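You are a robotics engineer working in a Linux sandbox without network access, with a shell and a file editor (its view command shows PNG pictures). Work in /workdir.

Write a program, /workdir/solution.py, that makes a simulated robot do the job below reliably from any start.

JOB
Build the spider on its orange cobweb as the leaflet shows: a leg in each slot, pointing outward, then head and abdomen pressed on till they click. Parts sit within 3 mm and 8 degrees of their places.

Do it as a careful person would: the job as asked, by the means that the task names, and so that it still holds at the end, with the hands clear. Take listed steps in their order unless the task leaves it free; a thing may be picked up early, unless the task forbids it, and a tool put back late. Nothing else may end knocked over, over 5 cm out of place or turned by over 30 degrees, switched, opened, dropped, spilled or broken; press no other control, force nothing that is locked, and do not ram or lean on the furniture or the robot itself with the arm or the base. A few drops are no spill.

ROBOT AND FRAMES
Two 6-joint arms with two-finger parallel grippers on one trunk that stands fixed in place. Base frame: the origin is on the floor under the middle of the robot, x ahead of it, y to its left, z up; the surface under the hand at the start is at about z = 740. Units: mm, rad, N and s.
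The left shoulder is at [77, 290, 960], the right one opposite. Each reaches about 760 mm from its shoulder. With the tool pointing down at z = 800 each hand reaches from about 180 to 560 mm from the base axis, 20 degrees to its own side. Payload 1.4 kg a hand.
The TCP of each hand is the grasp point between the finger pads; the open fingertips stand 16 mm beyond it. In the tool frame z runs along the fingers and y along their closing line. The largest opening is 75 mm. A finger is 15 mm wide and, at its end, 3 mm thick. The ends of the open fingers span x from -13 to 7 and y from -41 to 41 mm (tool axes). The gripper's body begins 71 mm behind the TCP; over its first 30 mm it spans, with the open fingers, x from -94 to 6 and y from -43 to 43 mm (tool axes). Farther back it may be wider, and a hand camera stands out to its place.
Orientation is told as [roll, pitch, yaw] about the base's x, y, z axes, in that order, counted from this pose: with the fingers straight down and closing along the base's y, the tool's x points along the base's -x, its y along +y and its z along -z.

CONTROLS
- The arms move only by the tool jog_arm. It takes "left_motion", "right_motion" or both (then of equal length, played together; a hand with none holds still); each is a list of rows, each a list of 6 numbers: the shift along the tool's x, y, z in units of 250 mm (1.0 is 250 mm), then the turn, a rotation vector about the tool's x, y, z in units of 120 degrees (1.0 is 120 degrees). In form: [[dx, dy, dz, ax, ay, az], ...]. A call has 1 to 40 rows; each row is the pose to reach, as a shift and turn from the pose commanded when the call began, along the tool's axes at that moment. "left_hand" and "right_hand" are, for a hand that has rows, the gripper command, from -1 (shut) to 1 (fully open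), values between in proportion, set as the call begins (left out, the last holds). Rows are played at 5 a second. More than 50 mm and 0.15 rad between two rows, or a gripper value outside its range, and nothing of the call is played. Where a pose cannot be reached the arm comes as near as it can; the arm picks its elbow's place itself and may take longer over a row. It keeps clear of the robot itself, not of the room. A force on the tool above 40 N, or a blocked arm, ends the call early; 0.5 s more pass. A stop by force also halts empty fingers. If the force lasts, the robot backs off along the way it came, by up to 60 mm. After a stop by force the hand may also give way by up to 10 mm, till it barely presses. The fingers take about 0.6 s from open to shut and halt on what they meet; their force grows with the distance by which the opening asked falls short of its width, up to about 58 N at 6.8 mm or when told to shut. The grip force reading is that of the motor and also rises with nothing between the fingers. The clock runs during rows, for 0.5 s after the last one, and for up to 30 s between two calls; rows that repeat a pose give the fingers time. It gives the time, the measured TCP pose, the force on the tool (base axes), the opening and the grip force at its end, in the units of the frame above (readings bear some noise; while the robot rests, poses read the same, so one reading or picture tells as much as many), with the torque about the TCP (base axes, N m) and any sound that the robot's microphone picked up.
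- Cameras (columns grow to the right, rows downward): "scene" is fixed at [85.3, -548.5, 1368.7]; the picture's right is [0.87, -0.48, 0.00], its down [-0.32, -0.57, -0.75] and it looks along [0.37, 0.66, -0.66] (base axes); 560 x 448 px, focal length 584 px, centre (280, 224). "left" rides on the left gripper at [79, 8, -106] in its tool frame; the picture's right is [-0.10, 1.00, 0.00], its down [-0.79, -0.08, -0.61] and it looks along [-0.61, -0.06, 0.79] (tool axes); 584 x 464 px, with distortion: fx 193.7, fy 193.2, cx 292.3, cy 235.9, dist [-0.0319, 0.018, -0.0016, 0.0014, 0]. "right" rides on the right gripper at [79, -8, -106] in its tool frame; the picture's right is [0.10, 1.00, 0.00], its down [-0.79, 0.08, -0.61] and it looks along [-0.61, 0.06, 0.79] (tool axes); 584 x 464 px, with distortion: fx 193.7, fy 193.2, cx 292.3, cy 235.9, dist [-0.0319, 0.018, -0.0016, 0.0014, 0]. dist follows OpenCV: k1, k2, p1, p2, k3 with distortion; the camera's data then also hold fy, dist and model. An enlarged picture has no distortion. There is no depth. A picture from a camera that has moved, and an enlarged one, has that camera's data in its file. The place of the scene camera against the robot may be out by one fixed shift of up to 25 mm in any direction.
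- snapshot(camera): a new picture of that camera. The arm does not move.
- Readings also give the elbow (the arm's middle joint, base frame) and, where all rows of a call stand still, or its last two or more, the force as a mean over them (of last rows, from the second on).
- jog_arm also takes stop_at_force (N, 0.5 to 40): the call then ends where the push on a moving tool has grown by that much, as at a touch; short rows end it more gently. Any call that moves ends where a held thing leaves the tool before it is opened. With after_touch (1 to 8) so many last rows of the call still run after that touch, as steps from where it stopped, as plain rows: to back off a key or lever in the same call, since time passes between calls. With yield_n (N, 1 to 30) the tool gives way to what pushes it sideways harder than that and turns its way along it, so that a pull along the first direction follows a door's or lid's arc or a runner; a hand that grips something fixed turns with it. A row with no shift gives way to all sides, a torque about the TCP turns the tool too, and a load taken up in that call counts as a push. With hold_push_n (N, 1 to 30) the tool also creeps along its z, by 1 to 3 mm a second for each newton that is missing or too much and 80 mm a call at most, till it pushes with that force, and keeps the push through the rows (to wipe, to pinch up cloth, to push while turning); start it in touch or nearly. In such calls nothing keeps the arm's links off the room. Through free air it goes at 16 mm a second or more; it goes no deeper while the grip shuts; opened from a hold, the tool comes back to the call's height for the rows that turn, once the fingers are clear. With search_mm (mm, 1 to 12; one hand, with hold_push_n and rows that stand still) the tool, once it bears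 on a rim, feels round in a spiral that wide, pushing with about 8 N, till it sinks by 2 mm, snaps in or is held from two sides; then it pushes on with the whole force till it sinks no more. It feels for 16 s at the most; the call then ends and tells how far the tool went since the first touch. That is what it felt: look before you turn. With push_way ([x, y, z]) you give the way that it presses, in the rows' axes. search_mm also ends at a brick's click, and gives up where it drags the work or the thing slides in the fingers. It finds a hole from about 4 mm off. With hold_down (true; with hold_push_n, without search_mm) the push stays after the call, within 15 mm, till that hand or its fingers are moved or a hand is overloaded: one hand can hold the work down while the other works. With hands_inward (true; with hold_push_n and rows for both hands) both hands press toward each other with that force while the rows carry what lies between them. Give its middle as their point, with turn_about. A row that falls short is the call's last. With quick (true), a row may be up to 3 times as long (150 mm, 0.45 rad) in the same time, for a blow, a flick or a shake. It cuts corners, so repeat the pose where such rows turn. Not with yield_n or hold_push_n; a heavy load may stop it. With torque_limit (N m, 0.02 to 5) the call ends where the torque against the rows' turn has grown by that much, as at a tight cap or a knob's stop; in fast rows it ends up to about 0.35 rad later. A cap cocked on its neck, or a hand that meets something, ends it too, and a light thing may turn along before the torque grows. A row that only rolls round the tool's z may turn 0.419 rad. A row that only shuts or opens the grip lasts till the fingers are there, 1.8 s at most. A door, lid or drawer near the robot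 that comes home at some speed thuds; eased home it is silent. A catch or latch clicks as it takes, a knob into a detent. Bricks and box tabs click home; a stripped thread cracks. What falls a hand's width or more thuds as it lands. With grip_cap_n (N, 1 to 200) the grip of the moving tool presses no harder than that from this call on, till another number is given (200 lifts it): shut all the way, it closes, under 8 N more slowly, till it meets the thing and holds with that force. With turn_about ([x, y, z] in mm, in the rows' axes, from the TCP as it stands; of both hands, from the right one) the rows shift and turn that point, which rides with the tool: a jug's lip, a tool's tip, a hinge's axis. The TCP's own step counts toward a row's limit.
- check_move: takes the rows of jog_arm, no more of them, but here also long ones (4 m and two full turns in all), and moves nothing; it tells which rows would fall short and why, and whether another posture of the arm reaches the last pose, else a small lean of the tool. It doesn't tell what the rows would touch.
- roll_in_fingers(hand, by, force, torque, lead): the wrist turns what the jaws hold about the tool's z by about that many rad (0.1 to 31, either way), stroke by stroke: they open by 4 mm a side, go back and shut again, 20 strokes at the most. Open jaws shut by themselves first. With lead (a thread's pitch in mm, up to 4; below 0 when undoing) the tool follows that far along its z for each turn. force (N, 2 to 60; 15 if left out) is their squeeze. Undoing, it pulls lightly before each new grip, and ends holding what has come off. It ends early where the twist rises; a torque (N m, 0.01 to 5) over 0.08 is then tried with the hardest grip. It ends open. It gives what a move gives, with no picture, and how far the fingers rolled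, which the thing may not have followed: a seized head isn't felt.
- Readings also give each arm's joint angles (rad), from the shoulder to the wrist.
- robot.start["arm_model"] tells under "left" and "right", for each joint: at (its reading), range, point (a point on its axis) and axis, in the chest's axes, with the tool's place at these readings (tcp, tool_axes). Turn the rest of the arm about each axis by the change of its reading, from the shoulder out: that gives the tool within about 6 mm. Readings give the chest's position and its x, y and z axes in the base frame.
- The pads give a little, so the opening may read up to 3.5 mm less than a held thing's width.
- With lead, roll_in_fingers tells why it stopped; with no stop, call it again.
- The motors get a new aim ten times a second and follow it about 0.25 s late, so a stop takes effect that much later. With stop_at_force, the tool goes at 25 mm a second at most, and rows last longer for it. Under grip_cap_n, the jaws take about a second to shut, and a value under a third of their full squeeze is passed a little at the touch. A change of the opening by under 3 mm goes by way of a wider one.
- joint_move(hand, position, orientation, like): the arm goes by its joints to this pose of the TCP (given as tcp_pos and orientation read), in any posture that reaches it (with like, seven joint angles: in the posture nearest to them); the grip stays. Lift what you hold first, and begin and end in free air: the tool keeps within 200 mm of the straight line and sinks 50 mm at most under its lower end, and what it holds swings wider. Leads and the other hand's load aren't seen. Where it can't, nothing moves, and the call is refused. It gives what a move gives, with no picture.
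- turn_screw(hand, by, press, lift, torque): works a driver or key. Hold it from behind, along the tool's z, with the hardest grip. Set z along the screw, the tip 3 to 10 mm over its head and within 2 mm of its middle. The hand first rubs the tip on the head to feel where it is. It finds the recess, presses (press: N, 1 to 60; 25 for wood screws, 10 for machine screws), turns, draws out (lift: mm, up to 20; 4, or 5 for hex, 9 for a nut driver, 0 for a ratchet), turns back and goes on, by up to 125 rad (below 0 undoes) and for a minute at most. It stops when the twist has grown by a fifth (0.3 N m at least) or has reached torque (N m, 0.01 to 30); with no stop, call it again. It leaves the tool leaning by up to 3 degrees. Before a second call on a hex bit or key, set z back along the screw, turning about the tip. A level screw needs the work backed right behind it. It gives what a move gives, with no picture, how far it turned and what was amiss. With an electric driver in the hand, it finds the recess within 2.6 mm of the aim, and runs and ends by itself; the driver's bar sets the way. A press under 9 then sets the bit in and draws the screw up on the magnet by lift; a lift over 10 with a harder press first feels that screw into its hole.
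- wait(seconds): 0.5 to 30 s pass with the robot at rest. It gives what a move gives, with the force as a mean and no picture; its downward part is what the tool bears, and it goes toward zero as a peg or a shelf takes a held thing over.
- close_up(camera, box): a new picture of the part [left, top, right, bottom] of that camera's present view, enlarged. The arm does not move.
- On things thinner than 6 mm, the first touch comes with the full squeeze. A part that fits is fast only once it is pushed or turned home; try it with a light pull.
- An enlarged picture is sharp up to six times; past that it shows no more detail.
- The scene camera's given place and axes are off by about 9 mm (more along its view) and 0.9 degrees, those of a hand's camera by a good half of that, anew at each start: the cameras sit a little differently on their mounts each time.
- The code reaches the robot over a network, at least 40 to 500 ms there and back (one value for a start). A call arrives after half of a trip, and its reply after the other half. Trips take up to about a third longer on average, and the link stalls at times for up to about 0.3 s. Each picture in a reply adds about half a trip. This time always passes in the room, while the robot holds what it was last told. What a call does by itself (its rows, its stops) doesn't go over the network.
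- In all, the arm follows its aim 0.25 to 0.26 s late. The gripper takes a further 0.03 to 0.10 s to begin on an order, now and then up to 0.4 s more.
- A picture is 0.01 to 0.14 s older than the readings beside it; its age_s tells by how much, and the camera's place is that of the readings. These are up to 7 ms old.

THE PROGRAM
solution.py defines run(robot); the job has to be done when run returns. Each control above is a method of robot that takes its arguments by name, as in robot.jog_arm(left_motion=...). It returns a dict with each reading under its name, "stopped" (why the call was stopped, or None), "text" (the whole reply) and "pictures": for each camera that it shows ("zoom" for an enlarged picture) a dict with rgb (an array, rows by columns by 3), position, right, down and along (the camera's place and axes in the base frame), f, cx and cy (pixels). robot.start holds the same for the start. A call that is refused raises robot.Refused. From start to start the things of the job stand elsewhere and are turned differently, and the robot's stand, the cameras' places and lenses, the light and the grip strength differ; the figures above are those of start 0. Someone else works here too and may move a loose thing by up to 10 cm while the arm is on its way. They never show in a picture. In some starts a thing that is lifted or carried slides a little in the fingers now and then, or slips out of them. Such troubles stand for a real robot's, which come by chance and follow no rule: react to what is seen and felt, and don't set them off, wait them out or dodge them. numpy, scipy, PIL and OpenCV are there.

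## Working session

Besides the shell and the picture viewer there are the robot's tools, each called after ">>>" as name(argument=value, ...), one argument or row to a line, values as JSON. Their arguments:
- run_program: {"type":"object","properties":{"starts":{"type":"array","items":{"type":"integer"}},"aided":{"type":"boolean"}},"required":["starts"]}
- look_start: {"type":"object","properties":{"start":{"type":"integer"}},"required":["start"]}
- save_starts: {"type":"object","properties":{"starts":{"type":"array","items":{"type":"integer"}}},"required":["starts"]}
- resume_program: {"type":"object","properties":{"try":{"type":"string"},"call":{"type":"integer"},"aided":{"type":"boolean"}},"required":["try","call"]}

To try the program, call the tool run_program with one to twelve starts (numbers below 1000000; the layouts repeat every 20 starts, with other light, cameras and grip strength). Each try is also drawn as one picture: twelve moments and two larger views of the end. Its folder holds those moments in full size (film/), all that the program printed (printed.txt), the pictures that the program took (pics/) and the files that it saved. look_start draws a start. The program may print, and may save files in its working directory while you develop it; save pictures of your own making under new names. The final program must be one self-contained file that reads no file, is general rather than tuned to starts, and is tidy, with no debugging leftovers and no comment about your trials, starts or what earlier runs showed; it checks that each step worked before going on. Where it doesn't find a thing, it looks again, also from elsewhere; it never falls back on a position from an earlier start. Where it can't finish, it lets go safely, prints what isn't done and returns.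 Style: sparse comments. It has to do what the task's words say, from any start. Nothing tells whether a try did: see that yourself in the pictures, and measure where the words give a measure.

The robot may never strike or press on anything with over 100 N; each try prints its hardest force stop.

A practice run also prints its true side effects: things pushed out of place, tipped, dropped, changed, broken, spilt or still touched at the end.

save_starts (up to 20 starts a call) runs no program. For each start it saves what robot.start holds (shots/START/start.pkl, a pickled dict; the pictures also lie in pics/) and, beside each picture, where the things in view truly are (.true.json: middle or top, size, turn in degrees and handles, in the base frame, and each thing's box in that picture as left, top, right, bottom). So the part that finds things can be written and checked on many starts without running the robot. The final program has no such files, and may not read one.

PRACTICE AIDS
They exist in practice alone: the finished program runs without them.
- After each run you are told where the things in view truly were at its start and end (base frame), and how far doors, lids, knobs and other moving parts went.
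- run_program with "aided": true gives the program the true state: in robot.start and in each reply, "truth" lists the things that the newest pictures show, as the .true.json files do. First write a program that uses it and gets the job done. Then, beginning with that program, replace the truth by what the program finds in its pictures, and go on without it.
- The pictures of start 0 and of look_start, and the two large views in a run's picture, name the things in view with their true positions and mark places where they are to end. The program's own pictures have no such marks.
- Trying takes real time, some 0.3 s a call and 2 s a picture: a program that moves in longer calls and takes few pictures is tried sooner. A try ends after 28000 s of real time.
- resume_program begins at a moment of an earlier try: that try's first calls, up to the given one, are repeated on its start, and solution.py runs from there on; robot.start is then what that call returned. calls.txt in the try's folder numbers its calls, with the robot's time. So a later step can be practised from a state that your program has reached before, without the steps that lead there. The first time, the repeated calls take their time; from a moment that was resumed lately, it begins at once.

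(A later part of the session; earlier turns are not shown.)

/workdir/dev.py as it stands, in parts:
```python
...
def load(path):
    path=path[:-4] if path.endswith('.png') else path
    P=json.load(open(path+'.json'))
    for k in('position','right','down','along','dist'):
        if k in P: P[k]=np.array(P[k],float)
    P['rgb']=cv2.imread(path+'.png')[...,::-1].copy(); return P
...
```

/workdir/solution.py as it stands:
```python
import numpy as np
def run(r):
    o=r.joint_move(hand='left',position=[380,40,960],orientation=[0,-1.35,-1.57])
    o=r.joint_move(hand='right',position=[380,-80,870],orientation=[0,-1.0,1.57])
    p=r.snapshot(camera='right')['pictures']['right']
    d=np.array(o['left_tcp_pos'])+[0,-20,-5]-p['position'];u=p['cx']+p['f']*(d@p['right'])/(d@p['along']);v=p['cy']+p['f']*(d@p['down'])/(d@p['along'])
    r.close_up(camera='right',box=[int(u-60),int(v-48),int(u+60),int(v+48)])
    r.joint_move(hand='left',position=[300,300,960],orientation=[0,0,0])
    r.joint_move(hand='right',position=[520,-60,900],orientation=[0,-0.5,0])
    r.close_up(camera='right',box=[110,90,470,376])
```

```bash
cd /workdir; cat src/h_plan.py src/i_build.py src/z_debug.py src/x4.py
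```

```text
# ---------------------------------------------------------------- choosing grasps and places

def grasps(point, pad, yaws, leans):
    """Tool poses in a thing's axes that put the spot pad of the fingers on its point."""
    return np.array([pose(point, facing(yaw * DEG, lean * DEG)) @ pose(-np.array(pad, float))
                     for yaw in yaws for lean in leans])


ROUND = range(0, 360, 15)
GRASPS = {
    "leg": grasps((6, 0, 30), (1, 0, 16), (0,), range(-20, 26, 5)),
    "web": grasps((0, 0, 28.3), (3, 0, 13.5), ROUND, (0, 8, 16, 24, 32)),
    "head": grasps((0, 0, 11.5), (1, 0, 9), ROUND, (-20, -10, 0, 10, 20, 30, 40)),
    "abdomen": grasps((0, 0, BELLY_Z), (2.5, 0, 9), (90, 270), range(-30, 46, 5)),
}
WIDTH = {"leg": 8.0, "web": 34.4, "head": 46.6, "abdomen": 50.0}
SEATS = {"head": pose(NECK * EZ), "abdomen": pose((0, POST_Y, POST))}
LEG_SEATS = np.array([flat(0, 0, a, PLATE) @ pose(SLOT_R * EX) for a in SLOTS])
PLATFORM = np.array([185.0, 860.0])
GOOD, FAIR = 0.8, 0.35


def lean_of(G):
    return np.arccos(np.clip(-G[..., 2, 2], -1, 1))


def hand_at(W, opening):
    return hand_bulk(opening) @ W[:, :3, :3].swapaxes(1, 2) + W[:, None, :3, 3]


def roomy(gap):
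    return ramp(gap, 2.5, 8)


def room_on_stand(name):
    others = [BULK["web"]] + [apply(S, LEG_BULK) for S in LEG_SEATS] + [apply(SEATS["head"], HEAD)] * (name != "head")
    return roomy(cKDTree(np.vstack(others)).query(hand_at(SEATS[name] @ GRASPS[name], WIDTH[name] + 6))[0].min(1))


SEAT_ROOM = {name: room_on_stand(name) for name in PARTS}


class Space:
    """What a hand has to keep clear of: the kit, the table, the robot's platform and all beyond the work area."""

    def __init__(self, clouds, area):
        self.tree, self.area = cKDTree(np.vstack(clouds)), area

    def gap(self, X):
        x, y, z = X[..., 0], X[..., 1], X[..., 2] - TABLE
        (_, right), (back, left) = self.area
        d = np.minimum.reduce([z + 6, np.maximum(x - PLATFORM[0], z + TABLE - PLATFORM[1]),
                               0.88 * (back + 20 - x) + 0.47 * z,
                               np.maximum(np.minimum(left - y, y - right) + 60, z - 62)])
        low = z < 95
        d[low] = np.minimum(d[low], self.tree.query(X[low], distance_upper_bound=20)[0])
        return d.min(-1)


class Planner(Scout):
    def __init__(self, robot):
        super().__init__(robot)
        self.filled, self.fitted, self.area = [], [], None

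    def cloud(self, name, T=None, finished=False):
        if name in RACKS:
            X = [RACK_BULK] + [LEG_BULK + y * EY for y in ([] if finished else self.racked[name])]
        else:
            X = [BULK[name]]
        if name == "web":
            X += [apply(LEG_SEATS[s], LEG_BULK) for s in (range(8) if finished else self.filled)]
            X += [apply(SEATS[n], BULK[n]) for n in self.fitted]
        return apply(self.things[name] if T is None else T, np.vstack(X))

    def space(self, *left_out, extra=()):
        X = np.vstack([self.cloud(n)[:, :2] for n in self.things] + ([] if self.area is None else [self.area]))
        self.area = np.array([X.min(0), X.max(0)])
        return Space([self.cloud(n) for n in self.things if n not in left_out] + list(extra), self.area)

    def ease(self, W):
        """From 0 to 1 for each arm: how well it reaches the poses W and just above them."""
        room = [np.minimum(arm.room(W), arm.room(shifted(W, 30 * EZ)) + 0.04) for arm in self.arms]
        return np.clip(np.array(room) / 0.16, 0, 1) - lean_of(W) * 0.3

    def merit(self, name, T, space, play, wanted=1.0):
        """For each arm and grasp: how well it holds the thing at T, with the fingers opened by play."""
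        W = T @ GRASPS[name]
        merit = np.minimum(self.ease(W), wanted)
        some = merit.max(0) > 0.1
        merit[:, some] = np.minimum(merit[:, some], roomy(space.gap(hand_at(W[some], WIDTH[name] + play))))
        return merit

    def seat_merit(self, name, web):
        some = SEAT_ROOM[name] > 0.1
        merit = np.zeros((2, len(some)))
        merit[:, some] = np.minimum(self.ease(web @ SEATS[name] @ GRASPS[name][some]), SEAT_ROOM[name][some])
        return merit

    def leg_plan(self, web):
        """For each empty slot: merit, slot, rack, berth, arm and grasp."""
        legs = [(rack, y) for rack in RACKS for y in self.racked[rack]]
        slots = [s for s in range(8) if s not in self.filled]
        if not legs or not slots:
            return []
        take = self.ease(np.array([self.things[rack] @ pose(y * EY) @ GRASPS["leg"] for rack, y in legs]))
        put = self.ease(web @ LEG_SEATS[slots][:, None] @ GRASPS["leg"])
        M = np.minimum(put[:, :, None], take[:, None]).transpose(1, 2, 0, 3)
        plan = []
        for i, j in zip(*linear_sum_assignment((1.2 - M.max((2, 3))) ** 4)):
            arm, G = self.best("leg", M[i, j])
            plan.append((M[i, j].max(), slots[i], *legs[j], arm, G))
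        return plan

    def best(self, name, merit):
        a, g = np.unravel_index(np.argmax(merit), merit.shape)
        return self.arms[a], GRASPS[name][g]

    def worth(self, web):
        """How well the rest of the spider can be built with the stand at web."""
        return min([step[0] for step in self.leg_plan(web)]
                   + [self.seat_merit(n, web).max() for n in PARTS if n not in self.fitted])

    def lane(self, goal):
        A = self.things["web"]
        return np.linspace(A[:3, 3], goal[:3, 3], 12)

    def in_lane(self, name, goal):
        return name in self.things and cKDTree(self.lane(goal)[:, :2]).query(self.cloud(name)[:, :2])[0].min() < 110

    def stand_place(self):
        """The nearest good place for the stand."""
        web = self.things["web"]
        best, score = web, self.worth(web)
        if score > 0.5:
            return web
        racks = cKDTree(np.vstack([self.cloud(n, finished=True)[:, :2] for n in RACKS]))
        take = self.merit("web", web, self.space("web", *PARTS, extra=[self.legs_on(web)]), 16)
        for dx, dy, turn in sorted(lattice(range(-210, 151, 10), range(-80, 81, 10), range(-105, 106, 15)), key=norm):
            T = flat(web[0, 3] + dx, web[1, 3] + dy, heading(web) + turn * DEG)
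            cost = 0.1 + norm([dx, dy, turn]) / 500
            if GOOD - cost < score:
                break
            gaps = racks.query(self.lane(T)[:, :2])[0]
            if gaps[-1] < 112 or gaps.min() < min(108, gaps[0] - 1) or T[0, 3] < self.area[0, 0] + 60:
                continue
            cost += 0.08 * sum(self.in_lane(n, T) for n in PARTS)
            if min(self.seat_merit("abdomen", T).max(), GOOD) - cost > score:
                value = min(self.worth(T), np.minimum(take, self.ease(T @ GRASPS["web"])).max(), GOOD) - cost
                if value > score:
                    best, score = T, value
        return best

    def legs_on(self, web):
        return np.vstack([apply(web @ LEG_SEATS[s], LEG_BULK) for s in self.filled] + [np.zeros((1, 3))])

    def parking(self, name, web):
        """A free place for head or abdomen, from which it can go straight onto the stand at web."""
        here = self.things[name]
        now, later = self.space(name), self.space(name, "web", extra=[self.cloud("web", web, True)])
        take, seat = self.merit(name, here, now, 16), self.seat_merit(name, web)
        (x0, y0), (x1, y1) = self.area + [[25], [-25]]
        spots = lattice(np.arange(x0, x1, 15), np.arange(y0, y1, 15), (TABLE + 10,))
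        free = np.minimum(now.tree.query(spots)[0], cKDTree(self.lane(web)).query(spots)[0] - 100)
        costs = np.linalg.norm(spots - here[:3, 3], axis=1) / 2500 + 0.3 * ramp(free, 75, 45)
        best, score = None, 0.0
        for k in [k for k in np.argsort(costs) if free[k] > 45][:250]:
            for turn in range(0, 360, 20):
                T, cost = flat(*spots[k, :2], heading(here) + turn * DEG), costs[k] + abs(wrap(turn * DEG)) / 60
                ease = self.ease(T @ GRASPS[name])
                if min(np.minimum(take, ease).max(), np.minimum(seat, ease).max(), GOOD) - cost > score:
                    value = min(self.merit(name, T, now, 12, take).max(), self.merit(name, T, later, 16, seat).max(), GOOD)
                    if value - cost > score:
                        best, score = T, value - cost
        if best is None:
            raise Trouble(f"found no free place for the {name}")
        return best


# ---------------------------------------------------------------- handling

SLOT_DEPTH = DISC - PLATE - TAB[0][2]
PEG_DEPTH = PEG - NECK
NUDGES = ((0, 0), (0, 0), (-1, 0), (1, 0), (0, 0), (0, 1), (0, -1), (-2, 0), (2, 0))


class Builder(Planner):
    def locate(self, arm, name, mm):
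        """Where a charted thing is in the last picture, or None."""
        T = inv(arm.camera) @ self.things[name]
        model = rack_model(self.racked[name]) if name in RACKS else MODELS.get(name, web_and_slots)
        sigma = spread((8, 8, 0.6), (0.7, 0.7, 8)) if name in PARTS else spread(8, 1.5)
        r = search(self.view, model, T, sigma, mm, enough=0.6)
        if r.share < 0.3:
            r = search(self.view, model, T, sigma * 2, 35, (0, -5, 5), 3, 0.5)
        if name in PARTS:
            r = fit(self.view, model, r.T, sigma, T, pixels(self.view, T, (3, 2, 1, 0, 0)))
        say(name, '%.2f %d' % (r.share, r.hits), untwist(inv(T) @ r.T) / spread(1, 1))
        if r.share < 0.3:
            return None
        if name in PARTS:
            self.chart.put(name, arm.camera @ r.T)
        else:
            self.chart.sighted(arm, name, r)
        return arm.camera @ r.T

    def see(self, arm, name, at, radius, mm):
        self.view = arm.picture(at, radius)
        T = self.locate(arm, name, mm)
        if T is None:
            raise Trouble(f"lost sight of the {name}")
        return T

    def acquaint(self):
        """Lets each arm see the web and its own rack from where it will work."""
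        for arm in self.arms[::-1]:
            self.make_way(arm)
            rack = max(RACKS, key=lambda n: self.things[n][1, 3] * arm.side)
            for name, G in ((rack, pose((10, 0, 115), facing(0))), ("web", None)):
                T = self.things[name]
                W = T @ G if G is not None else pose(T[:3, 3] + [-15, 0, 125], facing(-arm.side * 70 * DEG))
                arm.move(arm.overhead(arm.aim), arm.eased(W))
                self.see(arm, name, T[:3, 3] + 15 * EZ, 105, 30)

    def in_hand(self, arm, model, held, sigma, mm):
        T = inv(arm.mount) @ held
        r = search(self.view, model, T, sigma, mm) if mm else fit(self.view, model, T, sigma, reaches=(5, 4, 3, 3))
        say('in hand', '%.2f %d' % (r.share, r.hits), untwist(inv(T) @ r.T) / spread(1, 1), arm.width)
        return arm.mount @ r.T

    def play_of(self, name, held, mm, deg):
        """How far a held part may be off: it can slide along the pads and turn about their closing line."""
        across = np.outer(held[1, :3], held[1, :3])
        cov = np.zeros((6, 6))
        cov[:3, :3] = mm ** 2 * (np.eye(3) - across) + 0.6 ** 2 * across
        cov[3:, 3:] = (deg ** 2 * across + 0.5 ** 2 * np.eye(3) + deg ** 2 * 3 * np.outer(EZ, EZ)) * DEG ** 2
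        return cov

    def take_leg(self, arm, rack, y, G):
        leg = self.things[rack] @ pose(y * EY)
        arm.travel(shifted(leg @ G, 50 * EZ), 26)
        leg = self.see(arm, rack, apply(leg, (8, -y / 3, 22)), 85, 14) @ pose(y * EY)
        arm.move(shifted(leg @ G, 42 * EZ), leg @ G, step=10)
        arm.grip(0)
        leg = self.see(arm, rack, apply(leg, (8, 0, 22)), 60, 4) @ pose(y * EY)
        held = inv(arm.tool) @ leg
        say('held', untwist(G @ held) / spread(1, 1), arm.width)
        arm.rise(25)
        self.racked[rack].remove(y)
        return inv(G) @ twist(untwist(G @ held) * [1, 0, 1, 0, 1, 0])

    def insert(self, arm, name, seat, depth, held):
        """Brings the held thing down over its seat on the stand till it has entered."""
        def goal(gap, nudge=(0, 0)):
            return shifted(web @ seat @ pose((*nudge, 0)), (depth + gap) * EZ) @ inv(held)

        def error():
            return untwist(inv(web @ seat) @ arm.tool @ held) / spread(1, 1)

        leg, web = name == "leg", self.things["web"]
        model = leg_model if leg else MODELS[name]
        sigma = spread((0.8, 0.4, 2.5), (0.5, 3, 0.5)) if leg else self.play_of(name, held, 1, 1)
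        arm.travel(goal(36))
        web = self.see(arm, "web", apply(arm.tool @ held, (0, 0, 8 if leg else -10)), 70 if leg else 80, 14)
        seen = self.in_hand(arm, model, held, sigma, 3)
        if leg: held = seen
        arm.move(goal(6), step=8)
        for nudge in NUDGES:
            web = self.see(arm, "web", apply(arm.tool @ held, (0, 0, 8 if leg else 0)), 50 if leg else 70, 4)
            self.in_hand(arm, model, held, sigma, 2)
            arm.move(goal(3, nudge), step=4)
            e = error()
            t = self.link.readings["time_s"]
            o = arm.press(4, 8)
            self.chart.loosen("web", 3, 2)
            say('DOWN', nudge, e[:3], error(), arm.reading("contact_force"), '%.1fs' % (o["time_s"] - t), extra(o))
            if error()[2] < (3 if leg else depth - 3):
                return web, held
            arm.move(goal(5), step=4)
        raise Trouble(f"the {name} would not go in")

    def add_leg(self):
        merit, slot, rack, y, arm, G = min(self.leg_plan(self.things["web"]), key=lambda step: step[1])
        say('LEG', arm.name, y, slot, '%.2f %.0f' % (merit, lean_of(G) / DEG))
        self.make_way(arm)
        web, held = self.insert(arm, "leg", LEG_SEATS[slot], SLOT_DEPTH, self.take_leg(arm, rack, y, G))
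        arm.grip(14)
        arm.rise(45)
        web2 = self.see(arm, "web", apply(web @ LEG_SEATS[slot], (15, 0, 30)), 70, 5)
        self.in_hand(arm, leg_model, inv(arm.tool) @ web2 @ LEG_SEATS[slot], spread((0.5, 0.5, 5), (2, 1, 2)), 5)
        self.filled.append(slot)

    def take(self, arm, name, G):
        T = self.things[name]
        radius = 100 if name == "web" else 50
        arm.travel(shifted(T @ G, 50 * EZ), WIDTH[name] + 16)
        T = self.see(arm, name, apply(T, 15 * EZ), radius, 16)
        arm.move(shifted(T @ G, 40 * EZ), T @ G, step=10)
        arm.grip(0)
        if name == "web":
            T = self.see(arm, name, apply(T, 15 * EZ), radius, 5)
            held = inv(arm.tool) @ T
        else:
            held = inv(arm.tool) @ T
            held[:3, 3] *= [1, 0, 1]
            arm.rise(50)
            self.view = arm.picture(apply(arm.tool @ held, 15 * EZ), 45)
            held = self.in_hand(arm, MODELS[name], held, self.play_of(name, held, 3, 2), 5)
            held = self.in_hand(arm, lambda eye: MODELS[name](eye, "any"), held, self.play_of(name, held, 3, 2), 0)
        say('held', untwist(G @ held) / spread(1, 1), arm.width)
        return held

    def carry(self, name, goal):
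        space = self.space(name, extra=[self.legs_on(self.things["web"])])
        arm, G = self.best(name, self.merit(name, goal, space, 12, self.merit(name, self.things[name], space, 16)))
        say('CARRY', name, arm.name, fmt(self.things[name]), fmt(goal), '%.0f' % (lean_of(G) / DEG))
        self.make_way(arm)
        held = self.take(arm, name, G)
        if name == "web":
            arm.move(shifted(arm.aim, 7 * EZ), shifted(goal @ inv(held), 7 * EZ), step=10)
        else:
            arm.travel(shifted(goal @ inv(held), 10 * EZ))
        o = arm.press(3, 6)
        say('set down', fmt(arm.tool @ held), extra(o), arm.width)
        self.chart.put(name, arm.tool @ held)
        arm.grip(WIDTH[name] + 12)
        arm.rise(50)
        self.see(arm, name, apply(goal, 15 * EZ), 100 if name == "web" else 50, 8)

    def arrange(self):
        goal = self.stand_place()
        if goal is not self.things["web"]:
            for name in PARTS:
                if self.in_lane(name, goal):
                    self.carry(name, self.parking(name, goal))
            self.carry("web", goal)

    def add_part(self, name):
        for _ in range(2):
            web = self.things["web"]
            merit = self.merit(name, self.things[name], self.space(name), 16, self.seat_merit(name, web))
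            if merit.max() > FAIR:
                break
            self.carry(name, self.parking(name, web))
        arm, G = self.best(name, merit)
        say('PART', name, arm.name, '%.2f %.0f' % (merit.max(), lean_of(G) / DEG))
        self.make_way(arm)
        held = self.take(arm, name, G)
        del self.things[name]
        web, held = self.insert(arm, name, SEATS[name], PEG_DEPTH, held)
        error = lambda: untwist(inv(web @ SEATS[name]) @ arm.tool @ held) / spread(1, 1)
        for force in (12, 18, 25):
            if "snap" in self.link.readings["text"]:
                break
            o = arm.press(force, 6)
            say('PRESS', force, error(), arm.reading("contact_force"), extra(o))
        arm.move(goal(web, 0) if 0 else web @ SEATS[name] @ inv(held))
        web = self.see(arm, "web", apply(arm.tool @ held, (0, 0, 0)), 70, 8)
        say('SEEN', error(), arm.reading("contact_force"))
        self.in_hand(arm, MODELS[name], held, self.play_of(name, held, 1, 1), 4)
        arm.grip(WIDTH[name] + 6)
        arm.rise(50)
        web = self.see(arm, "web", apply(web @ SEATS[name], (0, 0, 0)), 70, 4)
        self.in_hand(arm, MODELS[name], inv(arm.tool) @ web @ SEATS[name], spread(3, 4), 6)
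        self.fitted.append(name)


# ---- development hooks
import pickle as _pk, time as _tm, traceback as _tb
np.set_printoptions(precision=2, suppress=True, linewidth=170)
LOG = []
_call = Link.call
def _logged(self, control, **a):
    try:
        r = _call(self, control, **a)
    except Exception as e:
        LOG.append((control, a, e.__class__.__name__ + ':' + str(e))); raise
    LOG.append((control, a, {k: ({c: {x: y for x, y in p.items() if x != 'rgb'} for c, p in v.items()} if k == 'pictures' else v) for k, v in r.items()}))
    return r
Link.call = _logged
SAID = []
def say(*a):
    SAID.append(' '.join(str(x) for x in ('#%d' % len(LOG),) + a))
    if ECHO: print(SAID[-1])
ECHO = False
def fmt(T): return '(%.1f %.1f %.1f y%.1f t%.1f)' % (T[0, 3], T[1, 3], T[2, 3] - TABLE, heading(T) / DEG, tilt(T) / DEG)
def guarded(f):
    def run(robot):
        t = _tm.process_time()
        try: f(robot)
        except Exception as e: SAID.append(_tb.format_exc()); print('#%d' % len(LOG), 'EXC', repr(e)[:200])
        finally:
            if type(robot).__name__ != 'Replay': open('said.txt', 'w').write('\n'.join(SAID) + '\n'); _pk.dump(({k: v for k, v in robot.start.items() if k != 'pictures'}, LOG), open('log.pkl', 'wb'))
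            print('calls', len(LOG), 'pics', sum(c[0] in ('snapshot', 'close_up') for c in LOG), 'cpu %.0f' % (_tm.process_time() - t))
    return run
def extra(o): return ' | '.join(l.replace('the force on the tool changed by as much as was asked; the commanded pose now lies on the row','')[:130] for l in o['text'].split('\n') if l.strip() and not l.startswith(('left_', 'right_', 'chest', 'time_s', 'left joints', 'right joints')))
@guarded
def run(robot):
    j = Builder(robot)
    j.survey(("web",) + RACKS + PARTS)
    j.acquaint()
    say(*[n + fmt(T) for n, T in j.things.items()])
    j.arrange()
    for k in range(8): j.add_leg()
    for n in PARTS: j.add_part(n)
    for a in j.arms: a.park()
```

View /workdir/start0/pics/000_scene.png

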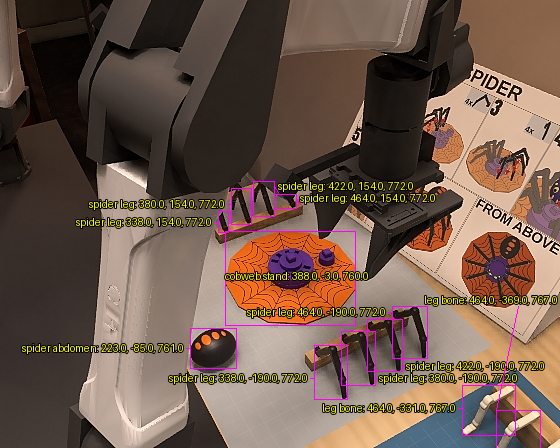

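```bash
cd /workdir; ls runs; cat replay.py; cat dev.py; cat k6.py; cat shots/0/pics/000_scene.true.json | python3 -c "
import json,sys
d=json.load(sys.stdin)
print(json.dumps(d)[:3500])"
```

```text
002_start1
003_start2
003_start5
003_start9
004_start0
005_start0
006_start0
007_start0
007_start12
007_start17
008_start1
008_start8
009_start0
010_start0
010_start12
011_start12
011_start9
012_start12
012_start3
012_start9
013_start0
013_start3
013_start32
013_start6
014_start0
"""replay.py RUN [module]: runs the current solution.py on the logged replies of RUN"""
import pickle,glob,sys,json,os,numpy as np,cv2
class Done(BaseException): pass
class Replay:
    class Refused(Exception): pass
    def __init__(s,d,stop=None):
        s.start,s.log=pickle.load(open(d+'/log.pkl','rb'));s.k=0;s.stop=stop;s.d=d
        s.files=sorted(f for f in glob.glob(d+'/pics/*.png') if not os.path.basename(f).startswith('000'))
        s.start=dict(s.start,pictures={c:s.pic(d+f'/pics/000_{c}.png') for c in('left','right','scene')});s.n=0
    def pic(s,f):
        P=json.load(open(f[:-4]+'.json'));P['rgb']=cv2.imread(f)[...,::-1].copy();return P
    def __getattr__(s,c):
        def f(**a):
            if s.k>=len(s.log) or s.k==s.stop: raise Done()
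            c0,a0,o=s.log[s.k];s.k+=1
            if c0!=c: print('DIVERGED at',s.k,c0,c);raise Done()
            if isinstance(o,str): raise s.Refused(o)
            o=dict(o)
            if o.get('pictures'):
                (key,p),=o['pictures'].items();s.file=s.files[s.n];o['pictures']={key:dict(p,rgb=s.pic(s.file)['rgb'])};s.n+=1
            return o
        return f
def replay(d,stop=None,src=None,patch=None):
    G={'__name__':'sol'};exec(compile(open(src or d+'/solution.py').read(),'sol','exec'),G)
    if patch: patch(G)
    R=Replay(d,stop);J=[];init=G['Scout'].__init__
    def grab(self,r): J.append(self);init(self,r)
    G['Scout'].__init__=grab
    try: G['run'](R)
    except Done: pass
    return G,J[0],R
def picfile(d,k):
    st,log=pickle.load(open(d+'/log.pkl','rb'));files=sorted(f for f in glob.glob(d+'/pics/*.png') if not os.path.basename(f).startswith('000'))
    return files[sum(c[0] in('snapshot','close_up') for c in log[:k])-1]
if __name__=='__main__':
    if sys.argv[1]=='pic': print(*[picfile(sys.argv[2],int(k)) for k in sys.argv[3:]])
    else: replay(sys.argv[1],src='solution.py',patch=lambda G:G.update(ECHO=True))
import json,cv2,numpy as np
np.set_printoptions(precision=2,suppress=True,linewidth=160)
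def load(path):
    path=path[:-4] if path.endswith('.png') else path
    P=json.load(open(path+'.json'))
    for k in('position','right','down','along','dist'):
        if k in P: P[k]=np.array(P[k],float)
    P['rgb']=cv2.imread(path+'.png')[...,::-1].copy(); return P
def KM(P): return np.array([[P['f'],0,P['cx']],[0,P.get('fy',P['f']),P['cy']],[0,0,1]])
def lib(*names):
    import glob
    src=''.join(open(f).read() for f in sorted(glob.glob('/workdir/src/[a-w]_*.py')) if not names or f.split('/')[-1][0] in names)
    return compile(src,'lib','exec')
def campose(P):
    T=np.eye(4);u,_,v=np.linalg.svd(np.array([P['right'],P['down'],P['along']]).T);T[:3,:3]=u@v;T[:3,3]=P['position'];return T
def draw(view,items,sc=2,name=None):
    im=cv2.resize(np.clip(view.rgb,0,255).astype(np.uint8),None,fx=sc,fy=sc,interpolation=cv2.INTER_CUBIC)[...,::-1].copy()
    for k,(model,T) in enumerate(items):
        col=[(0,255,0),(255,255,0),(0,255,255),(255,0,255)][k%4]
        for g in model(np.linalg.inv(T)[:3,3]):
            for p in (view.project(g[0]@T[:3,:3].T+T[:3,3])+0.5)*sc-0.5:
                if abs(p).max()<5000: cv2.circle(im,tuple(int(round(a*16)) for a in p),12,col,-1,cv2.LINE_AA,4)
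    if name: cv2.imwrite(name,im)
    return im
def grid(ims,n,name):
    H=max(i.shape[0] for i in ims);W=max(i.shape[1] for i in ims)
    o=[cv2.copyMakeBorder(i,0,H-i.shape[0],0,W-i.shape[1],0) for i in ims]
    while len(o)%n:o.append(0*o[0])
    cv2.imwrite(name,np.vstack([np.hstack(o[i:i+n]) for i in range(0,len(o),n)]))
def bundle(G,views,Ts,mk,p0,sp,reaches=(8,6,4,3,3),fix=None):
    """joint fit of shape params p and one pose per view; mk(p) gives a model with a fixed set of marks per eye"""
    p=np.array(p0,float);Ts=list(Ts);n=len(p);sp=np.broadcast_to(sp,n)
    for reach in reaches:
        rows=[];models=[mk(p+0.01*e) for e in np.eye(n)];m0=mk(p)
        for k,(v,T) in enumerate(zip(views,Ts)):
            eye=np.linalg.inv(T)[:3,3]
            X0=np.vstack([g[0] for g in m0(eye)])
            X,uv,nn,R=G['responses'](v,T,m0,reach);d,w=G['peaks'](R,reach)
            from scipy.spatial import cKDTree
            idx=cKDTree(X0).query(X)[1]
            J=np.zeros((len(X),n+6*len(Ts)))
            for j,m in enumerate(models):
                X1=np.vstack([g[0] for g in m(eye)])
                X1=X1[idx] if len(X1)==len(X0) else X1[cKDTree(X1).query(X)[1]]
                J[:,j]=((v.project(G['apply'](T,X1))-uv)*nn).sum(1)/0.01
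            J[:,n+6*k:n+6*k+6]=G['slopes'](v,T,X,nn);rows.append((J,d,w))
        J,d,w0=[np.concatenate(a) for a in zip(*rows)];x=np.zeros(J.shape[1])
        W=np.r_[1/sp**2,np.tile(1/np.array([20,20,20,.1,.1,.1])**2 if fix is None else 1/fix**2,len(Ts))];off=np.r_[p-p0,np.zeros(6*len(Ts))]
        for sc in np.geomspace(reach,0.8,8):
            w=w0/(1+((d-J@x)/sc)**2)**2
            H=J.T@(J*w[:,None])+np.diag(W);x=np.linalg.solve(H,J.T@(w*d)-W*off)
        p+=x[:n];Ts=[T@G['twist'](x[n+6*k:n+6*k+6]) for k,T in enumerate(Ts)]
        r=d-J@x;print(reach,'inl',(w0*(abs(r)<1)).sum().round(),'of',len(d),'rms',np.sqrt((w*r*r).sum()/w.sum()).round(3))
    return p,Ts,np.sqrt(np.diag(np.linalg.inv(H)))[:n]
def bundle2(G,groups,p0,sp,sig,reaches=(8,6,4,3,3),quiet=False):
    """groups: [prior,T,[(view,mk)]]; one pose per group, mk(p)->model"""
    from scipy.spatial import cKDTree
    p=np.array(p0,float);n=len(p);sp=np.broadcast_to(sp,n);m=len(groups)
    for reach in reaches:
        rows=[]
        for k,(T0,T,vs) in enumerate(groups):
            eye=np.linalg.inv(T)[:3,3]
            for v,mk in vs:
                m0=mk(p);X0=np.vstack([g[0] for g in m0(eye)])
                X,uv,nn,R=G['responses'](v,T,m0,reach);d,w=G['peaks'](R,reach);idx=cKDTree(X0).query(X)[1]
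                J=np.zeros((len(X),n+6*m))
                for j,e in enumerate(np.eye(n)):
                    X1=np.vstack([g[0] for g in mk(p+0.01*e)(eye)])
                    X1=X1[idx] if len(X1)==len(X0) else X1[cKDTree(X1).query(X)[1]]
                    J[:,j]=np.clip(((v.project(G['apply'](T,X1))-uv)*nn).sum(1)/0.01,-60,60)
                J[:,n+6*k:n+6*k+6]=G['slopes'](v,T,X,nn);rows.append((J,d,w))
        J,d,w0=[np.concatenate(a) for a in zip(*rows)];x=np.zeros(J.shape[1])
        W=np.r_[1/sp**2,np.tile(1/sig**2,m)];off=np.r_[p-p0,np.concatenate([G['untwist'](np.linalg.inv(g[0])@g[1]) for g in groups])]
        for sc in np.geomspace(reach,0.8,8):
            w=w0/(1+((d-J@x)/sc)**2)**2*min(1,(3/reach)**2)
            H=J.T@(J*w[:,None])+np.diag(W);x=np.linalg.solve(H,J.T@(w*d)-W*off)
        p+=x[:n]
        for k,g in enumerate(groups): g[1]=g[1]@G['twist'](x[n+6*k:n+6*k+6])
        r=d-J@x
        if not quiet: print(reach,'inl',(w0*(abs(r)<1)).sum().round(),'of',len(d),'rms',np.sqrt((w*r*r).sum()/w.sum()).round(3))
    return p,np.sqrt(np.diag(np.linalg.inv(H)))[:n]
from dev import *
import pickle,time,sys
exec(lib('a','b','c','d','e','f','g','h'))
def truth(s):
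    D={}
    for c in ('scene','left','right'):
        for t in json.load(open(f'/workdir/shots/{s}/pics/000_{c}.true.json'))['things']:
            D.setdefault(t['name'],set()).add((t['centre'][0],t['centre'][1],t['yaw']))
    L=sorted(D['spider leg']);ys=sorted({l[1] for l in L});x0=L[0][0]
    th={n:flat(*list(D[k])[0][:2],list(D[k])[0][2]*DEG) for n,k in (('web','cobweb stand'),('head','spider head'),('abdomen','spider abdomen'))}
    th['rack0']=flat(x0+63,ys[1]-30,90*DEG);th['rack1']=flat(x0+63,ys[0]+30,-90*DEG);return th
def mk(s):
    class R: start=pickle.load(open(f'shots/{s}/start.pkl','rb'))
    p=Planner(R);p.things.update(truth(s));p.racked={r:list(BERTHS) for r in RACKS};return p
f=lambda T:'(%.0f %.0f %.0f)'%(T[0,3],T[1,3],heading(T)/DEG)
if __name__=='__main__':
  for s in range(20):
    p=mk(s);t=time.time();w=p.things['web'];g=p.stand_place();o=[s,f(w),'%.2f'%p.worth(w)]
    if g is not w:
        o+=['->',f(g),'%.2f'%p.worth(g)]
        for n in PARTS:
            if p.in_lane(n,g): T=p.parking(n,g);o+=[n[:4],f(p.things[n]),f(T)];p.things[n]=T
        o+=['carry %.2f'%np.minimum(p.merit('web',w,p.space('web'),16),p.merit('web',g,p.space('web'),12)).max()]
        p.things['web']=g
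    p.filled=list(range(8));p.racked={r:[] for r in RACKS}
    for n in PARTS:
        m=p.merit(n,p.things[n],p.space(n),16,p.seat_merit(n,g)).max();o+=[n[0]+'%.2f'%m]
        if m<FAIR:
            try: T=p.parking(n,g);o+=['regrasp',f(p.things[n]),f(T)];p.things[n]=T;o+=['%.2f'%p.merit(n,p.things[n],p.space(n),16,p.seat_merit(n,g)).max()]
            except Trouble as e:o+=[e]
        del p.things[n];p.fitted.append(n)
    print(*o,'%.1fs'%(time.time()-t))
{"time_s": 0.0, "things": [{"name": "cobweb stand", "centre": [388.0, -3.0, 760.0], "size": [194.0, 194.0, 41.0], "yaw": -93.0, "tilt": 0, "foot_top_z": [740.0, 781.0], "box": [225, 231, 355, 325]}, {"name": "spider leg", "centre": [338.0, 154.0, 772.0], "size": [70.0, 8.0, 64.0], "yaw": 90.0, "tilt": 0, "foot_top_z": [740.0, 805.0], "box": [218, 211, 228, 232]}, {"name": "spider leg", "centre": [380.0, 154.0, 772.0], "size": [70.0, 8.0, 64.0], "yaw": 90.0, "tilt": 0, "foot_top_z": [740.0, 805.0], "box": [231, 188, 251, 224]}, {"name": "spider leg", "centre": [422.0, 154.0, 772.0], "size": [70.0, 8.0, 64.0], "yaw": 90.0, "tilt": 0, "foot_top_z": [740.0, 805.0], "box": [253, 181, 274, 216]}, {"name": "spider leg", "centre": [464.0, 154.0, 772.0], "size": [70.0, 8.0, 64.0], "yaw": 90.0, "tilt": 0, "foot_top_z": [740.0, 805.0], "box": [274, 194, 296, 208]}, {"name": "spider leg", "centre": [338.0, -190.0, 772.0], "size": [70.0, 8.0, 64.0], "yaw": -90.0, "tilt": 0, "foot_top_z": [740.0, 805.0], "box": [314, 345, 347, 399]}, {"name": "spider leg", "centre": [380.0, -190.0, 772.0], "size": [70.0, 8.0, 64.0], "yaw": -90.0, "tilt": 0, "foot_top_z": [740.0, 805.0], "box": [341, 331, 375, 385]}, {"name": "spider leg", "centre": [422.0, -190.0, 772.0], "size": [70.0, 8.0, 64.0], "yaw": -90.0, "tilt": 0, "foot_top_z": [740.0, 805.0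], "box": [367, 319, 402, 371]}, {"name": "spider leg", "centre": [464.0, -190.0, 772.0], "size": [70.0, 8.0, 64.0], "yaw": -90.0, "tilt": 0, "foot_top_z": [740.0, 805.0], "box": [392, 306, 427, 358]}, {"name": "spider head", "centre": [263.0, 145.0, 753.0], "size": [47.0, 47.0, 27.0], "yaw": 0.0, "tilt": 0, "foot_top_z": [740.0, 767.0]}, {"name": "spider abdomen", "centre": [223.0, -85.0, 761.0], "size": [50.0, 62.0, 42.0], "yaw": 91.0, "tilt": 0, "foot_top_z": [740.0, 782.0], "box": [190, 328, 236, 368]}, {"name": "backbone", "centre": [351.0, -338.0, 758.0], "size": [20.0, 20.0, 36.0], "yaw": -70.0, "tilt": 0, "foot_top_z": [740.0, 776.0]}, {"name": "leg bone", "centre": [464.0, -331.0, 767.0], "size": [64.0, 8.0, 54.0], "yaw": 180.0, "tilt": 0, "foot_top_z": [740.0, 794.0], "box": [462, 385, 515, 435]}, {"name": "ribcage", "centre": [271.0, -358.0, 765.0], "size": [83.0, 33.0, 51.0], "yaw": -98.0, "tilt": 0, "foot_top_z": [740.0, 791.0]}, {"name": "leg bone", "centre": [464.0, -369.0, 767.0], "size": [64.0, 8.0, 54.0], "yaw": 180.0, "tilt": 0, "foot_top_z": [740.0, 794.0], "box": [496, 410, 540, 448]}, {"name": "grinning skull", "centre": [352.0, -428.0, 773.0], "size": [40.0, 52.0, 66.0], "yaw": -105.0, "tilt": 0, "foot_top_z": [740.0, 806.0]}]}
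```

```bash
cd /workdir; cat > q1.py <<'E'
import pickle,sys,numpy as np,glob
from scipy.spatial.transform import Rotation as Ro
np.set_printoptions(precision=1,suppress=True,linewidth=170)
D=np.diag([-1.,1,-1])
for d in sys.argv[1:]:
    st,log=pickle.load(open(d+'/log.pkl','rb'))
    J=[(k,c,a,o) for k,(c,a,o) in enumerate(log) if c=='jog_arm' and not isinstance(o,str)]
    for i,(k,c,a,o) in enumerate(J):
        if 'hold_push_n' in a:
            h='left' if 'left_motion' in a else 'right'
            p0=np.array(J[i-1][3][h+'_tcp_pos']);p=np.array(o[h+'_tcp_pos']);R=Ro.from_euler('xyz',o[h+'_orientation']).as_matrix()@D
            s=f"{d[-9:]} {k} F{a['hold_push_n']} rows{len(a[h+'_motion'])} dt{o['time_s']-J[i-1][3]['time_s']:.1f} d{p-p0} f{np.array(o[h+'_contact_force'])} f0{np.array(J[i-1][3][h+'_contact_force'])[2]}"
            tot=np.zeros(3)
            for (_,_,a2,o2) in J[i+1:i+3]:
                if 'hold_push_n' in a2 or h+'_motion' not in a2: break
                tot+=R@np.array(a2[h+'_motion'][-1][:3])*250
                s+=f" | {'G' if h+'_hand' in a2 else ''} cmd{tot[2]:.0f} off{np.array(o2[h+'_tcp_pos'])-p-tot}"
            print(s)
E
python3 q1.py runs/013_start0 runs/013_start3 runs/013_start6 runs/012_start12; python3 - <<'E'
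import pickle
st,log=pickle.load(open('/workdir/runs/013_start0/log.pkl','rb'))
for c,a,o in log:
    if 'hold_push_n' in a: print(o['text'][-700:]); print(list(o.keys())); break
E
```

```text
13_start0 74 F4 rows8 dt2.2 d[ -0.3   0.7 -12.9] f[-2.  -1.7  2.3] f01.5 | G cmd0 off[ 0.3 -0.3 -0.1] |  cmd45 off[ 0.9  0.4 -1.8]
13_start0 91 F4 rows8 dt2.3 d[ 0.1  0.4 -9.6] f[-0.6 -1.2  1.9] f00.5 |  cmd10 off[ 0.1  0.4 -4.2] |  cmd9 off[-0.3  0.1 -3.3]
13_start0 95 F4 rows8 dt2.2 d[  0.3   0.5 -10.5] f[-1.1 -1.   2.5] f0-1.5 | G cmd0 off[ 0.2 -0.  -0.6] |  cmd45 off[ 0.8 -0.5 -4.2]
13_start0 112 F4 rows8 dt2.1 d[ 0.7  0.8 -6.5] f[-1.6 -1.5  7.8] f03.2
13_start0 113 F12 rows6 dt1.8 d[ 0.6  1.3 -2.9] f[-2.7 -3.4 14. ] f07.8
13_start0 114 F18 rows6 dt1.8 d[ 0.7  1.2 -4.1] f[-4.1 -6.1 17.4] f014.0 |  cmd2 off[ 1.5  2.3 -1.2] | G cmd2 off[-1.8 -1.9 -7.8]
13_start0 129 F3 rows6 dt1.8 d[-0.2 -0.2 -9.1] f[-1.  -0.1  1.8] f01.0 | G cmd-0 off[ 0.4 -0.4 -0.2] |  cmd50 off[ 0.5 -0.9 -2.2]
13_start0 147 F4 rows8 dt2.2 d[ 0.2 -0.2 -4.6] f[-2.8  2.1  5.4] f00.4 |  cmd7 off[ 0.3 -0.4 -4.8] |  cmd7 off[ 0.  -0.2 -5. ]
13_start0 151 F4 rows8 dt2.2 d[-0.7 -0.1 -1.4] f[ 4.7 -4.3  6. ] f0-0.2 |  cmd7 off[ 1.  -1.2 -3.4] |  cmd5 off[ 1.  -0.9 -2.9]
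13_start0 155 F4 rows8 dt2.1 d[-0.7  0.4 -2.7] f[-1.5  1.   5.6] f00.1 |  cmd7 off[ 0.   0.2 -5.2] |  cmd6 off[ 0.9 -0.6 -4.2]
13_start0 159 F4 rows8 dt2.1 d[-0.7  0.7 -2.3] f[-4.8  4.1  5.3] f00.1 |  cmd7 off[ 0.7 -0.7 -5.4] |  cmd7 off[ 0.5 -0.7 -5.1]
13_start0 163 F4 rows8 dt2.2 d[-0.3  0.4 -1.3] f[ 6.  -6.   7.1] f00.2 |  cmd7 off[-1.3  0.3 -5.1] |  cmd6 off[-0.4 -0.8 -3. ]
13_start0 167 F4 rows8 dt2.2 d[-1.1  0.9 -3.4] f[ 5.2 -4.3  6. ] f0-0.2 |  cmd7 off[ 1.2 -1.8 -3.5] |  cmd5 off[ 0.4 -0.9 -4.4]
13_start0 171 F4 rows8 dt2.2 d[-0.5  0.2 -0.9] f[ 5.4 -4.1  5.7] f01.5 |  cmd6 off[ 0.7 -0.1 -4.4] |  cmd6 off[ 0.  -0.2 -4.8]
13_start0 175 F4 rows8 dt2.2 d[-0.2 -0.6 -1.1] f[ 5.4 -5.4  5.9] f0-0.5 |  cmd7 off[ 1.1 -0.2 -1.6] |  cmd5 off[ 2.3 -0.4 -2. ]
13_start0 179 F4 rows8 dt2.2 d[-1.3  0.6 -3.1] f[ 0.7 -0.4  6. ] f00.7 |  cmd7 off[ 1.1 -0.7 -5.3]
13_start3 33 F3 rows6 dt2.0 d[ 2.1  2.6 -3.8] f[2.6 0.9 1.7] f0-2.9 | G cmd0 off[ 0.3 -0.1 -0.4] |  cmd50 off[ 0.1 -0.1 -3.1]
13_start3 50 F4 rows8 dt2.4 d[-0.1  0.  -1.5] f[6.9 5.1 6.4] f00.2 |  cmd6 off[ 2.8  2.  -0.7] |  cmd3 off[ 0.7  0.5 -5.1]
13_start3 54 F4 rows8 dt2.4 d[ 0.4  0.5 -9.6] f[1.8 1.9 5.4] f0-0.5 | G cmd-0 off[ 2.3  1.6 -2.4] |  cmd45 off[ 0.8  1.2 -4.7]
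13_start3 71 F4 rows8 dt2.4 d[ 0.8  0.2 -4.5] f[ 1.5 -0.3  6.7] f01.3 |  cmd6 off[ 0.5  0.4 -4.6] |  cmd6 off[ 0.5  0.9 -4.1]
13_start3 75 F4 rows8 dt2.4 d[-0.2  0.3 -1.2] f[5.4 2.5 6. ] f0-0.3 |  cmd6 off[ 0.2  0.1 -4.9] |  cmd6 off[ 1.  -0.  -4.4]
13_start3 79 F4 rows8 dt2.4 d[  0.   -1.3 -13.6] f[6.  3.5 6.3] f00.3 | G cmd0 off[-0.5 -0.2 -3.2] |  cmd45 off[ 0.8  0.8 -6. ]
13_start3 97 F4 rows8 dt2.4 d[ 0.8 -0.8 -6.1] f[ 0.1 -0.6  7.5] f0-0.7 |  cmd6 off[ 1.6 -2.1 -3.1] |  cmd4 off[ 0.6 -2.9 -3.2]
13_start3 101 F4 rows8 dt2.4 d[-0.1 -0.5 -0.7] f[ 6.  -3.2  7.2] f03.2 |  cmd5 off[ 0.6 -1.3 -3.7] |  cmd4 off[ 0.3 -0.4 -2.7]
13_start3 105 F4 rows8 dt2.4 d[-0.5  0.5 -5.3] f[ 2.9 -1.6  7.3] f0-0.1
13_start3 106 F12 rows6 dt2.0 d[-0.6 -0.3 -3.3] f[-0.4  0.4 13.3] f07.3
13_start3 107 F18 rows6 dt2.0 d[-0.1  0.1 -5.3] f[-7.3  5.6 18.5] f013.3 |  cmd3 off[-0.7  0.2 -2.4] | G cmd3 off[  1.    0.1 -10.6]
13_start3 126 F4 rows8 dt2.4 d[ 2.6 -1.7 -4.3] f[-2.   2.9  7.3] f01.3 |  cmd6 off[ 1.1 -1.2 -4.8] |  cmd6 off[ 1.4 -1.1 -4.3]
13_start3 130 F4 rows8 dt2.4 d[ 0.5  0.5 -1.8] f[-1.6  0.5  6.6] f0-0.2 |  cmd7 off[ 0.1 -1.5 -5.2] |  cmd6 off[-1.1 -1.4 -4.8]
13_start3 134 F4 rows8 dt2.4 d[ 1.  -0.7 -1.1] f[-1.5  2.   6.2] f00.5 |  cmd7 off[ 0.3 -1.5 -4.9] |  cmd6 off[-0.4 -0.7 -4.6]
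13_start3 138 F4 rows8 dt2.3 d[ 0.6 -0.5 -1.3] f[-0.4 -1.3  6.4] f0-0.5 |  cmd7 off[ 0.   0.4 -5.1] |  cmd6 off[-0.6  0.4 -4.4]
13_start3 142 F4 rows8 dt2.3 d[ 1.2 -1.1 -1.9] f[-4.6  4.2  8.1] f0-1.2 |  cmd7 off[ 0.8  0.2 -5.4] |  cmd6 off[-0.6  0.6 -4.3]
13_start3 146 F4 rows8 dt2.4 d[ 1.4  0.3 -1.6] f[-0.1  0.3  7.4] f0-1.1 |  cmd7 off[-2.8  0.8 -5. ] |  cmd10 off[-4.   1.2 -6. ]
13_start3 150 F4 rows8 dt2.4 d[ 2.2 -2.2 -3.4] f[-1.9  2.1  6.5] f00.2 |  cmd6 off[ 1.  -0.9 -4.8] |  cmd6 off[ 0.2  1.1 -4.4]
13_start3 154 F4 rows8 dt2.4 d[ 1.3 -0.9 -1.1] f[-1.   0.5  6.8] f0-0.5 |  cmd6 off[-0.4 -0.1 -5.1] |  cmd6 off[-0.3 -0.5 -4.9]
13_start3 158 F4 rows8 dt2.4 d[ 1.   0.  -1.2] f[-3.9  3.9  6.5] f0-0.3 |  cmd7 off[-0.1  1.8 -5.3]
13_start6 33 F3 rows6 dt2.0 d[-0.3  0.2 -6.8] f[-0.4  0.3  1. ] f01.1 | G cmd-0 off[-0.5 -0.  -0.9] |  cmd50 off[-0.5 -0.2 -1.9]
13_start6 44 F3 rows6 dt2.0 d[ 1.   0.6 -3.4] f[-2.3 -2.6  1.9] f0-2.5 | G cmd0 off[-0.2 -0.2 -0.4] |  cmd50 off[-0.1  0.4 -4.7]
13_start6 61 F4 rows8 dt2.5 d[ 0.7  0.3 -3.8] f[2.5 3.5 6.8] f00.3 |  cmd5 off[ 0.6 -0.1 -4.2] |  cmd5 off[ 1.1  0.8 -2.5]
13_start6 65 F4 rows8 dt2.4 d[ -1.2  -0.7 -13.5] f[-2.2 -1.5  2.1] f00.3 | G cmd0 off[-0.4  0.2 -0.5] |  cmd45 off[-1.1 -0.7 -3.4]
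13_start6 82 F4 rows8 dt2.4 d[  0.7   0.8 -10.3] f[-2.3 -2.4  1.1] f0-0.7 | G cmd0 off[ 0.1  1.  -0.6] |  cmd45 off[-0.   0.8 -3.6]
13_start6 99 F4 rows8 dt2.4 d[-0.2  0.  -7.5] f[-5.1 -4.3  5.1] f01.8
13_start6 100 F12 rows6 dt1.9 d[ 0.  -0.3 -2.6] f[-0.4  0.2 12.1] f05.1
13_start6 101 F18 rows6 dt2.2 d[-0.2 -0.2 -5.1] f[ 2.5  1.2 18.9] f012.1 |  cmd2 off[ 0.2 -0.1 -1.6] | G cmd2 off[-0.1 -0.4 -8.4]
13_start6 117 F3 rows6 dt2.0 d[-1.   0.  -6.8] f[-0.3 -0.5  1.8] f01.5 | G cmd-0 off[ 0.5  0.3 -0.5] |  cmd50 off[ 0.2 -0.1 -3.2]
13_start6 135 F4 rows8 dt2.4 d[-0.3 -0.2 -5.3] f[-6.2 -4.4  4. ] f0-0.4 |  cmd7 off[ 0.2  0.8 -4.5] |  cmd6 off[-0.4  0.5 -4.2]
13_start6 139 F4 rows8 dt2.4 d[-0.3 -0.1 -1.3] f[7.3 4.6 6.3] f00.2 |  cmd6 off[ 0.2  0.2 -3.9] |  cmd5 off[ 0.5  0.4 -3.1]
13_start6 143 F4 rows8 dt2.4 d[-1.4 -0.6 -2.5] f[4.4 3.2 6. ] f0-0.4 |  cmd7 off[ 1.3  0.6 -3. ] |  cmd5 off[ 0.5  1.2 -2. ]
13_start6 147 F4 rows8 dt2.4 d[ 0.5 -0.5 -2.9] f[6.9 3.2 6. ] f0-0.2 |  cmd6 off[-0.3  1.  -5.1] |  cmd6 off[ 0.   0.4 -4.8]
13_start6 151 F4 rows8 dt2.4 d[-0.8  0.8 -1.3] f[4.8 3.5 7.3] f01.3 |  cmd7 off[ 0.2  1.1 -4.3] |  cmd5 off[-0.   0.3 -3.5]
13_start6 155 F4 rows8 dt2.5 d[-0.8 -0.2 -2.2] f[-3.4 -2.   7.2] f00.6 |  cmd7 off[-0.   0.9 -4.5] |  cmd6 off[ 0.   0.7 -4.4]
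13_start6 159 F4 rows8 dt2.4 d[-0.5  0.1 -1.3] f[-5.3 -3.1  4.7] f01.2 |  cmd7 off[ 0.6  0.6 -4. ] |  cmd5 off[ 0.7  0.4 -2.6]
13_start6 163 F4 rows8 dt2.4 d[-0.6 -0.2 -2.6] f[7.1 4.2 7.2] f00.6 |  cmd6 off[-0.3 -0.4 -4.7] |  cmd6 off[ 0.1  1.3 -4.7]
13_start6 167 F4 rows8 dt2.4 d[-0.6 -0.4 -1.4] f[0.3 1.1 6.5] f00.1 |  cmd7 off[-0.3 -0.2 -3.2]
2_start12 201 F15 rows8 dt2.6 d[-0.3  0.5 -5.6] f[ 1.7 -4.5 16.4] f07.5
2_start12 202 F22 rows8 dt2.5 d[-0.3  0.2 -1. ] f[-0.1 -2.5 22.9] f016.4
2_start12 203 F30 rows8 dt2.6 d[-2.3  2.4 -4.5] f[ 0.1 -3.5 29. ] f022.9
.56, 0.17, -0.18]
left_moment: [-0.01, -0.03, 0.05]
left_width: 75.1
left_gripper_force: 0.1
left_joint angles: [-0.372, -0.093, 0.0, 1.988, 1.246, 1.564, -0.311]
left_elbow: [56.0, 298.5, 1225.5]
right_tcp_pos: [364.0, 14.6, 794.3]
right_orientation: [-0.021, -0.036, 2.308]
right_contact_force: [-2.0, -1.7, 2.3]
right_mean force: [-2.15, -1.73, 1.97]
right_moment: [-0.07, 0.06, -0.01]
right_width: 6.8
right_gripper_force: 57.9
right_joint angles: [0.888, 0.796, 0.0, 1.461, 0.859, 1.538, -1.417]
right_elbow: [191.0, -137.3, 1145.5]
right joints allow a turn about the tool's z of: [3.665, -0.524]
chest position: [0.0, 0.0, 960.0]
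chest axes: [[1.0, 0.0, 0.0], [0.0, 1.0, 0.0], [0.0, 0.0, 1.0]]
['stopped', 'text', 'time_s', 'left_tcp_pos', 'left_orientation', 'left_contact_force', 'left_mean force', 'left_moment', 'left_width', 'left_gripper_force', 'left_joint angles', 'left_elbow', 'right_tcp_pos', 'right_orientation', 'right_contact_force', 'right_mean force', 'right_moment', 'right_width', 'right_gripper_force', 'right_joint angles', 'right_elbow', "right joints allow a turn about the tool's z of", 'chest position', 'chest axes', 'pictures']
```

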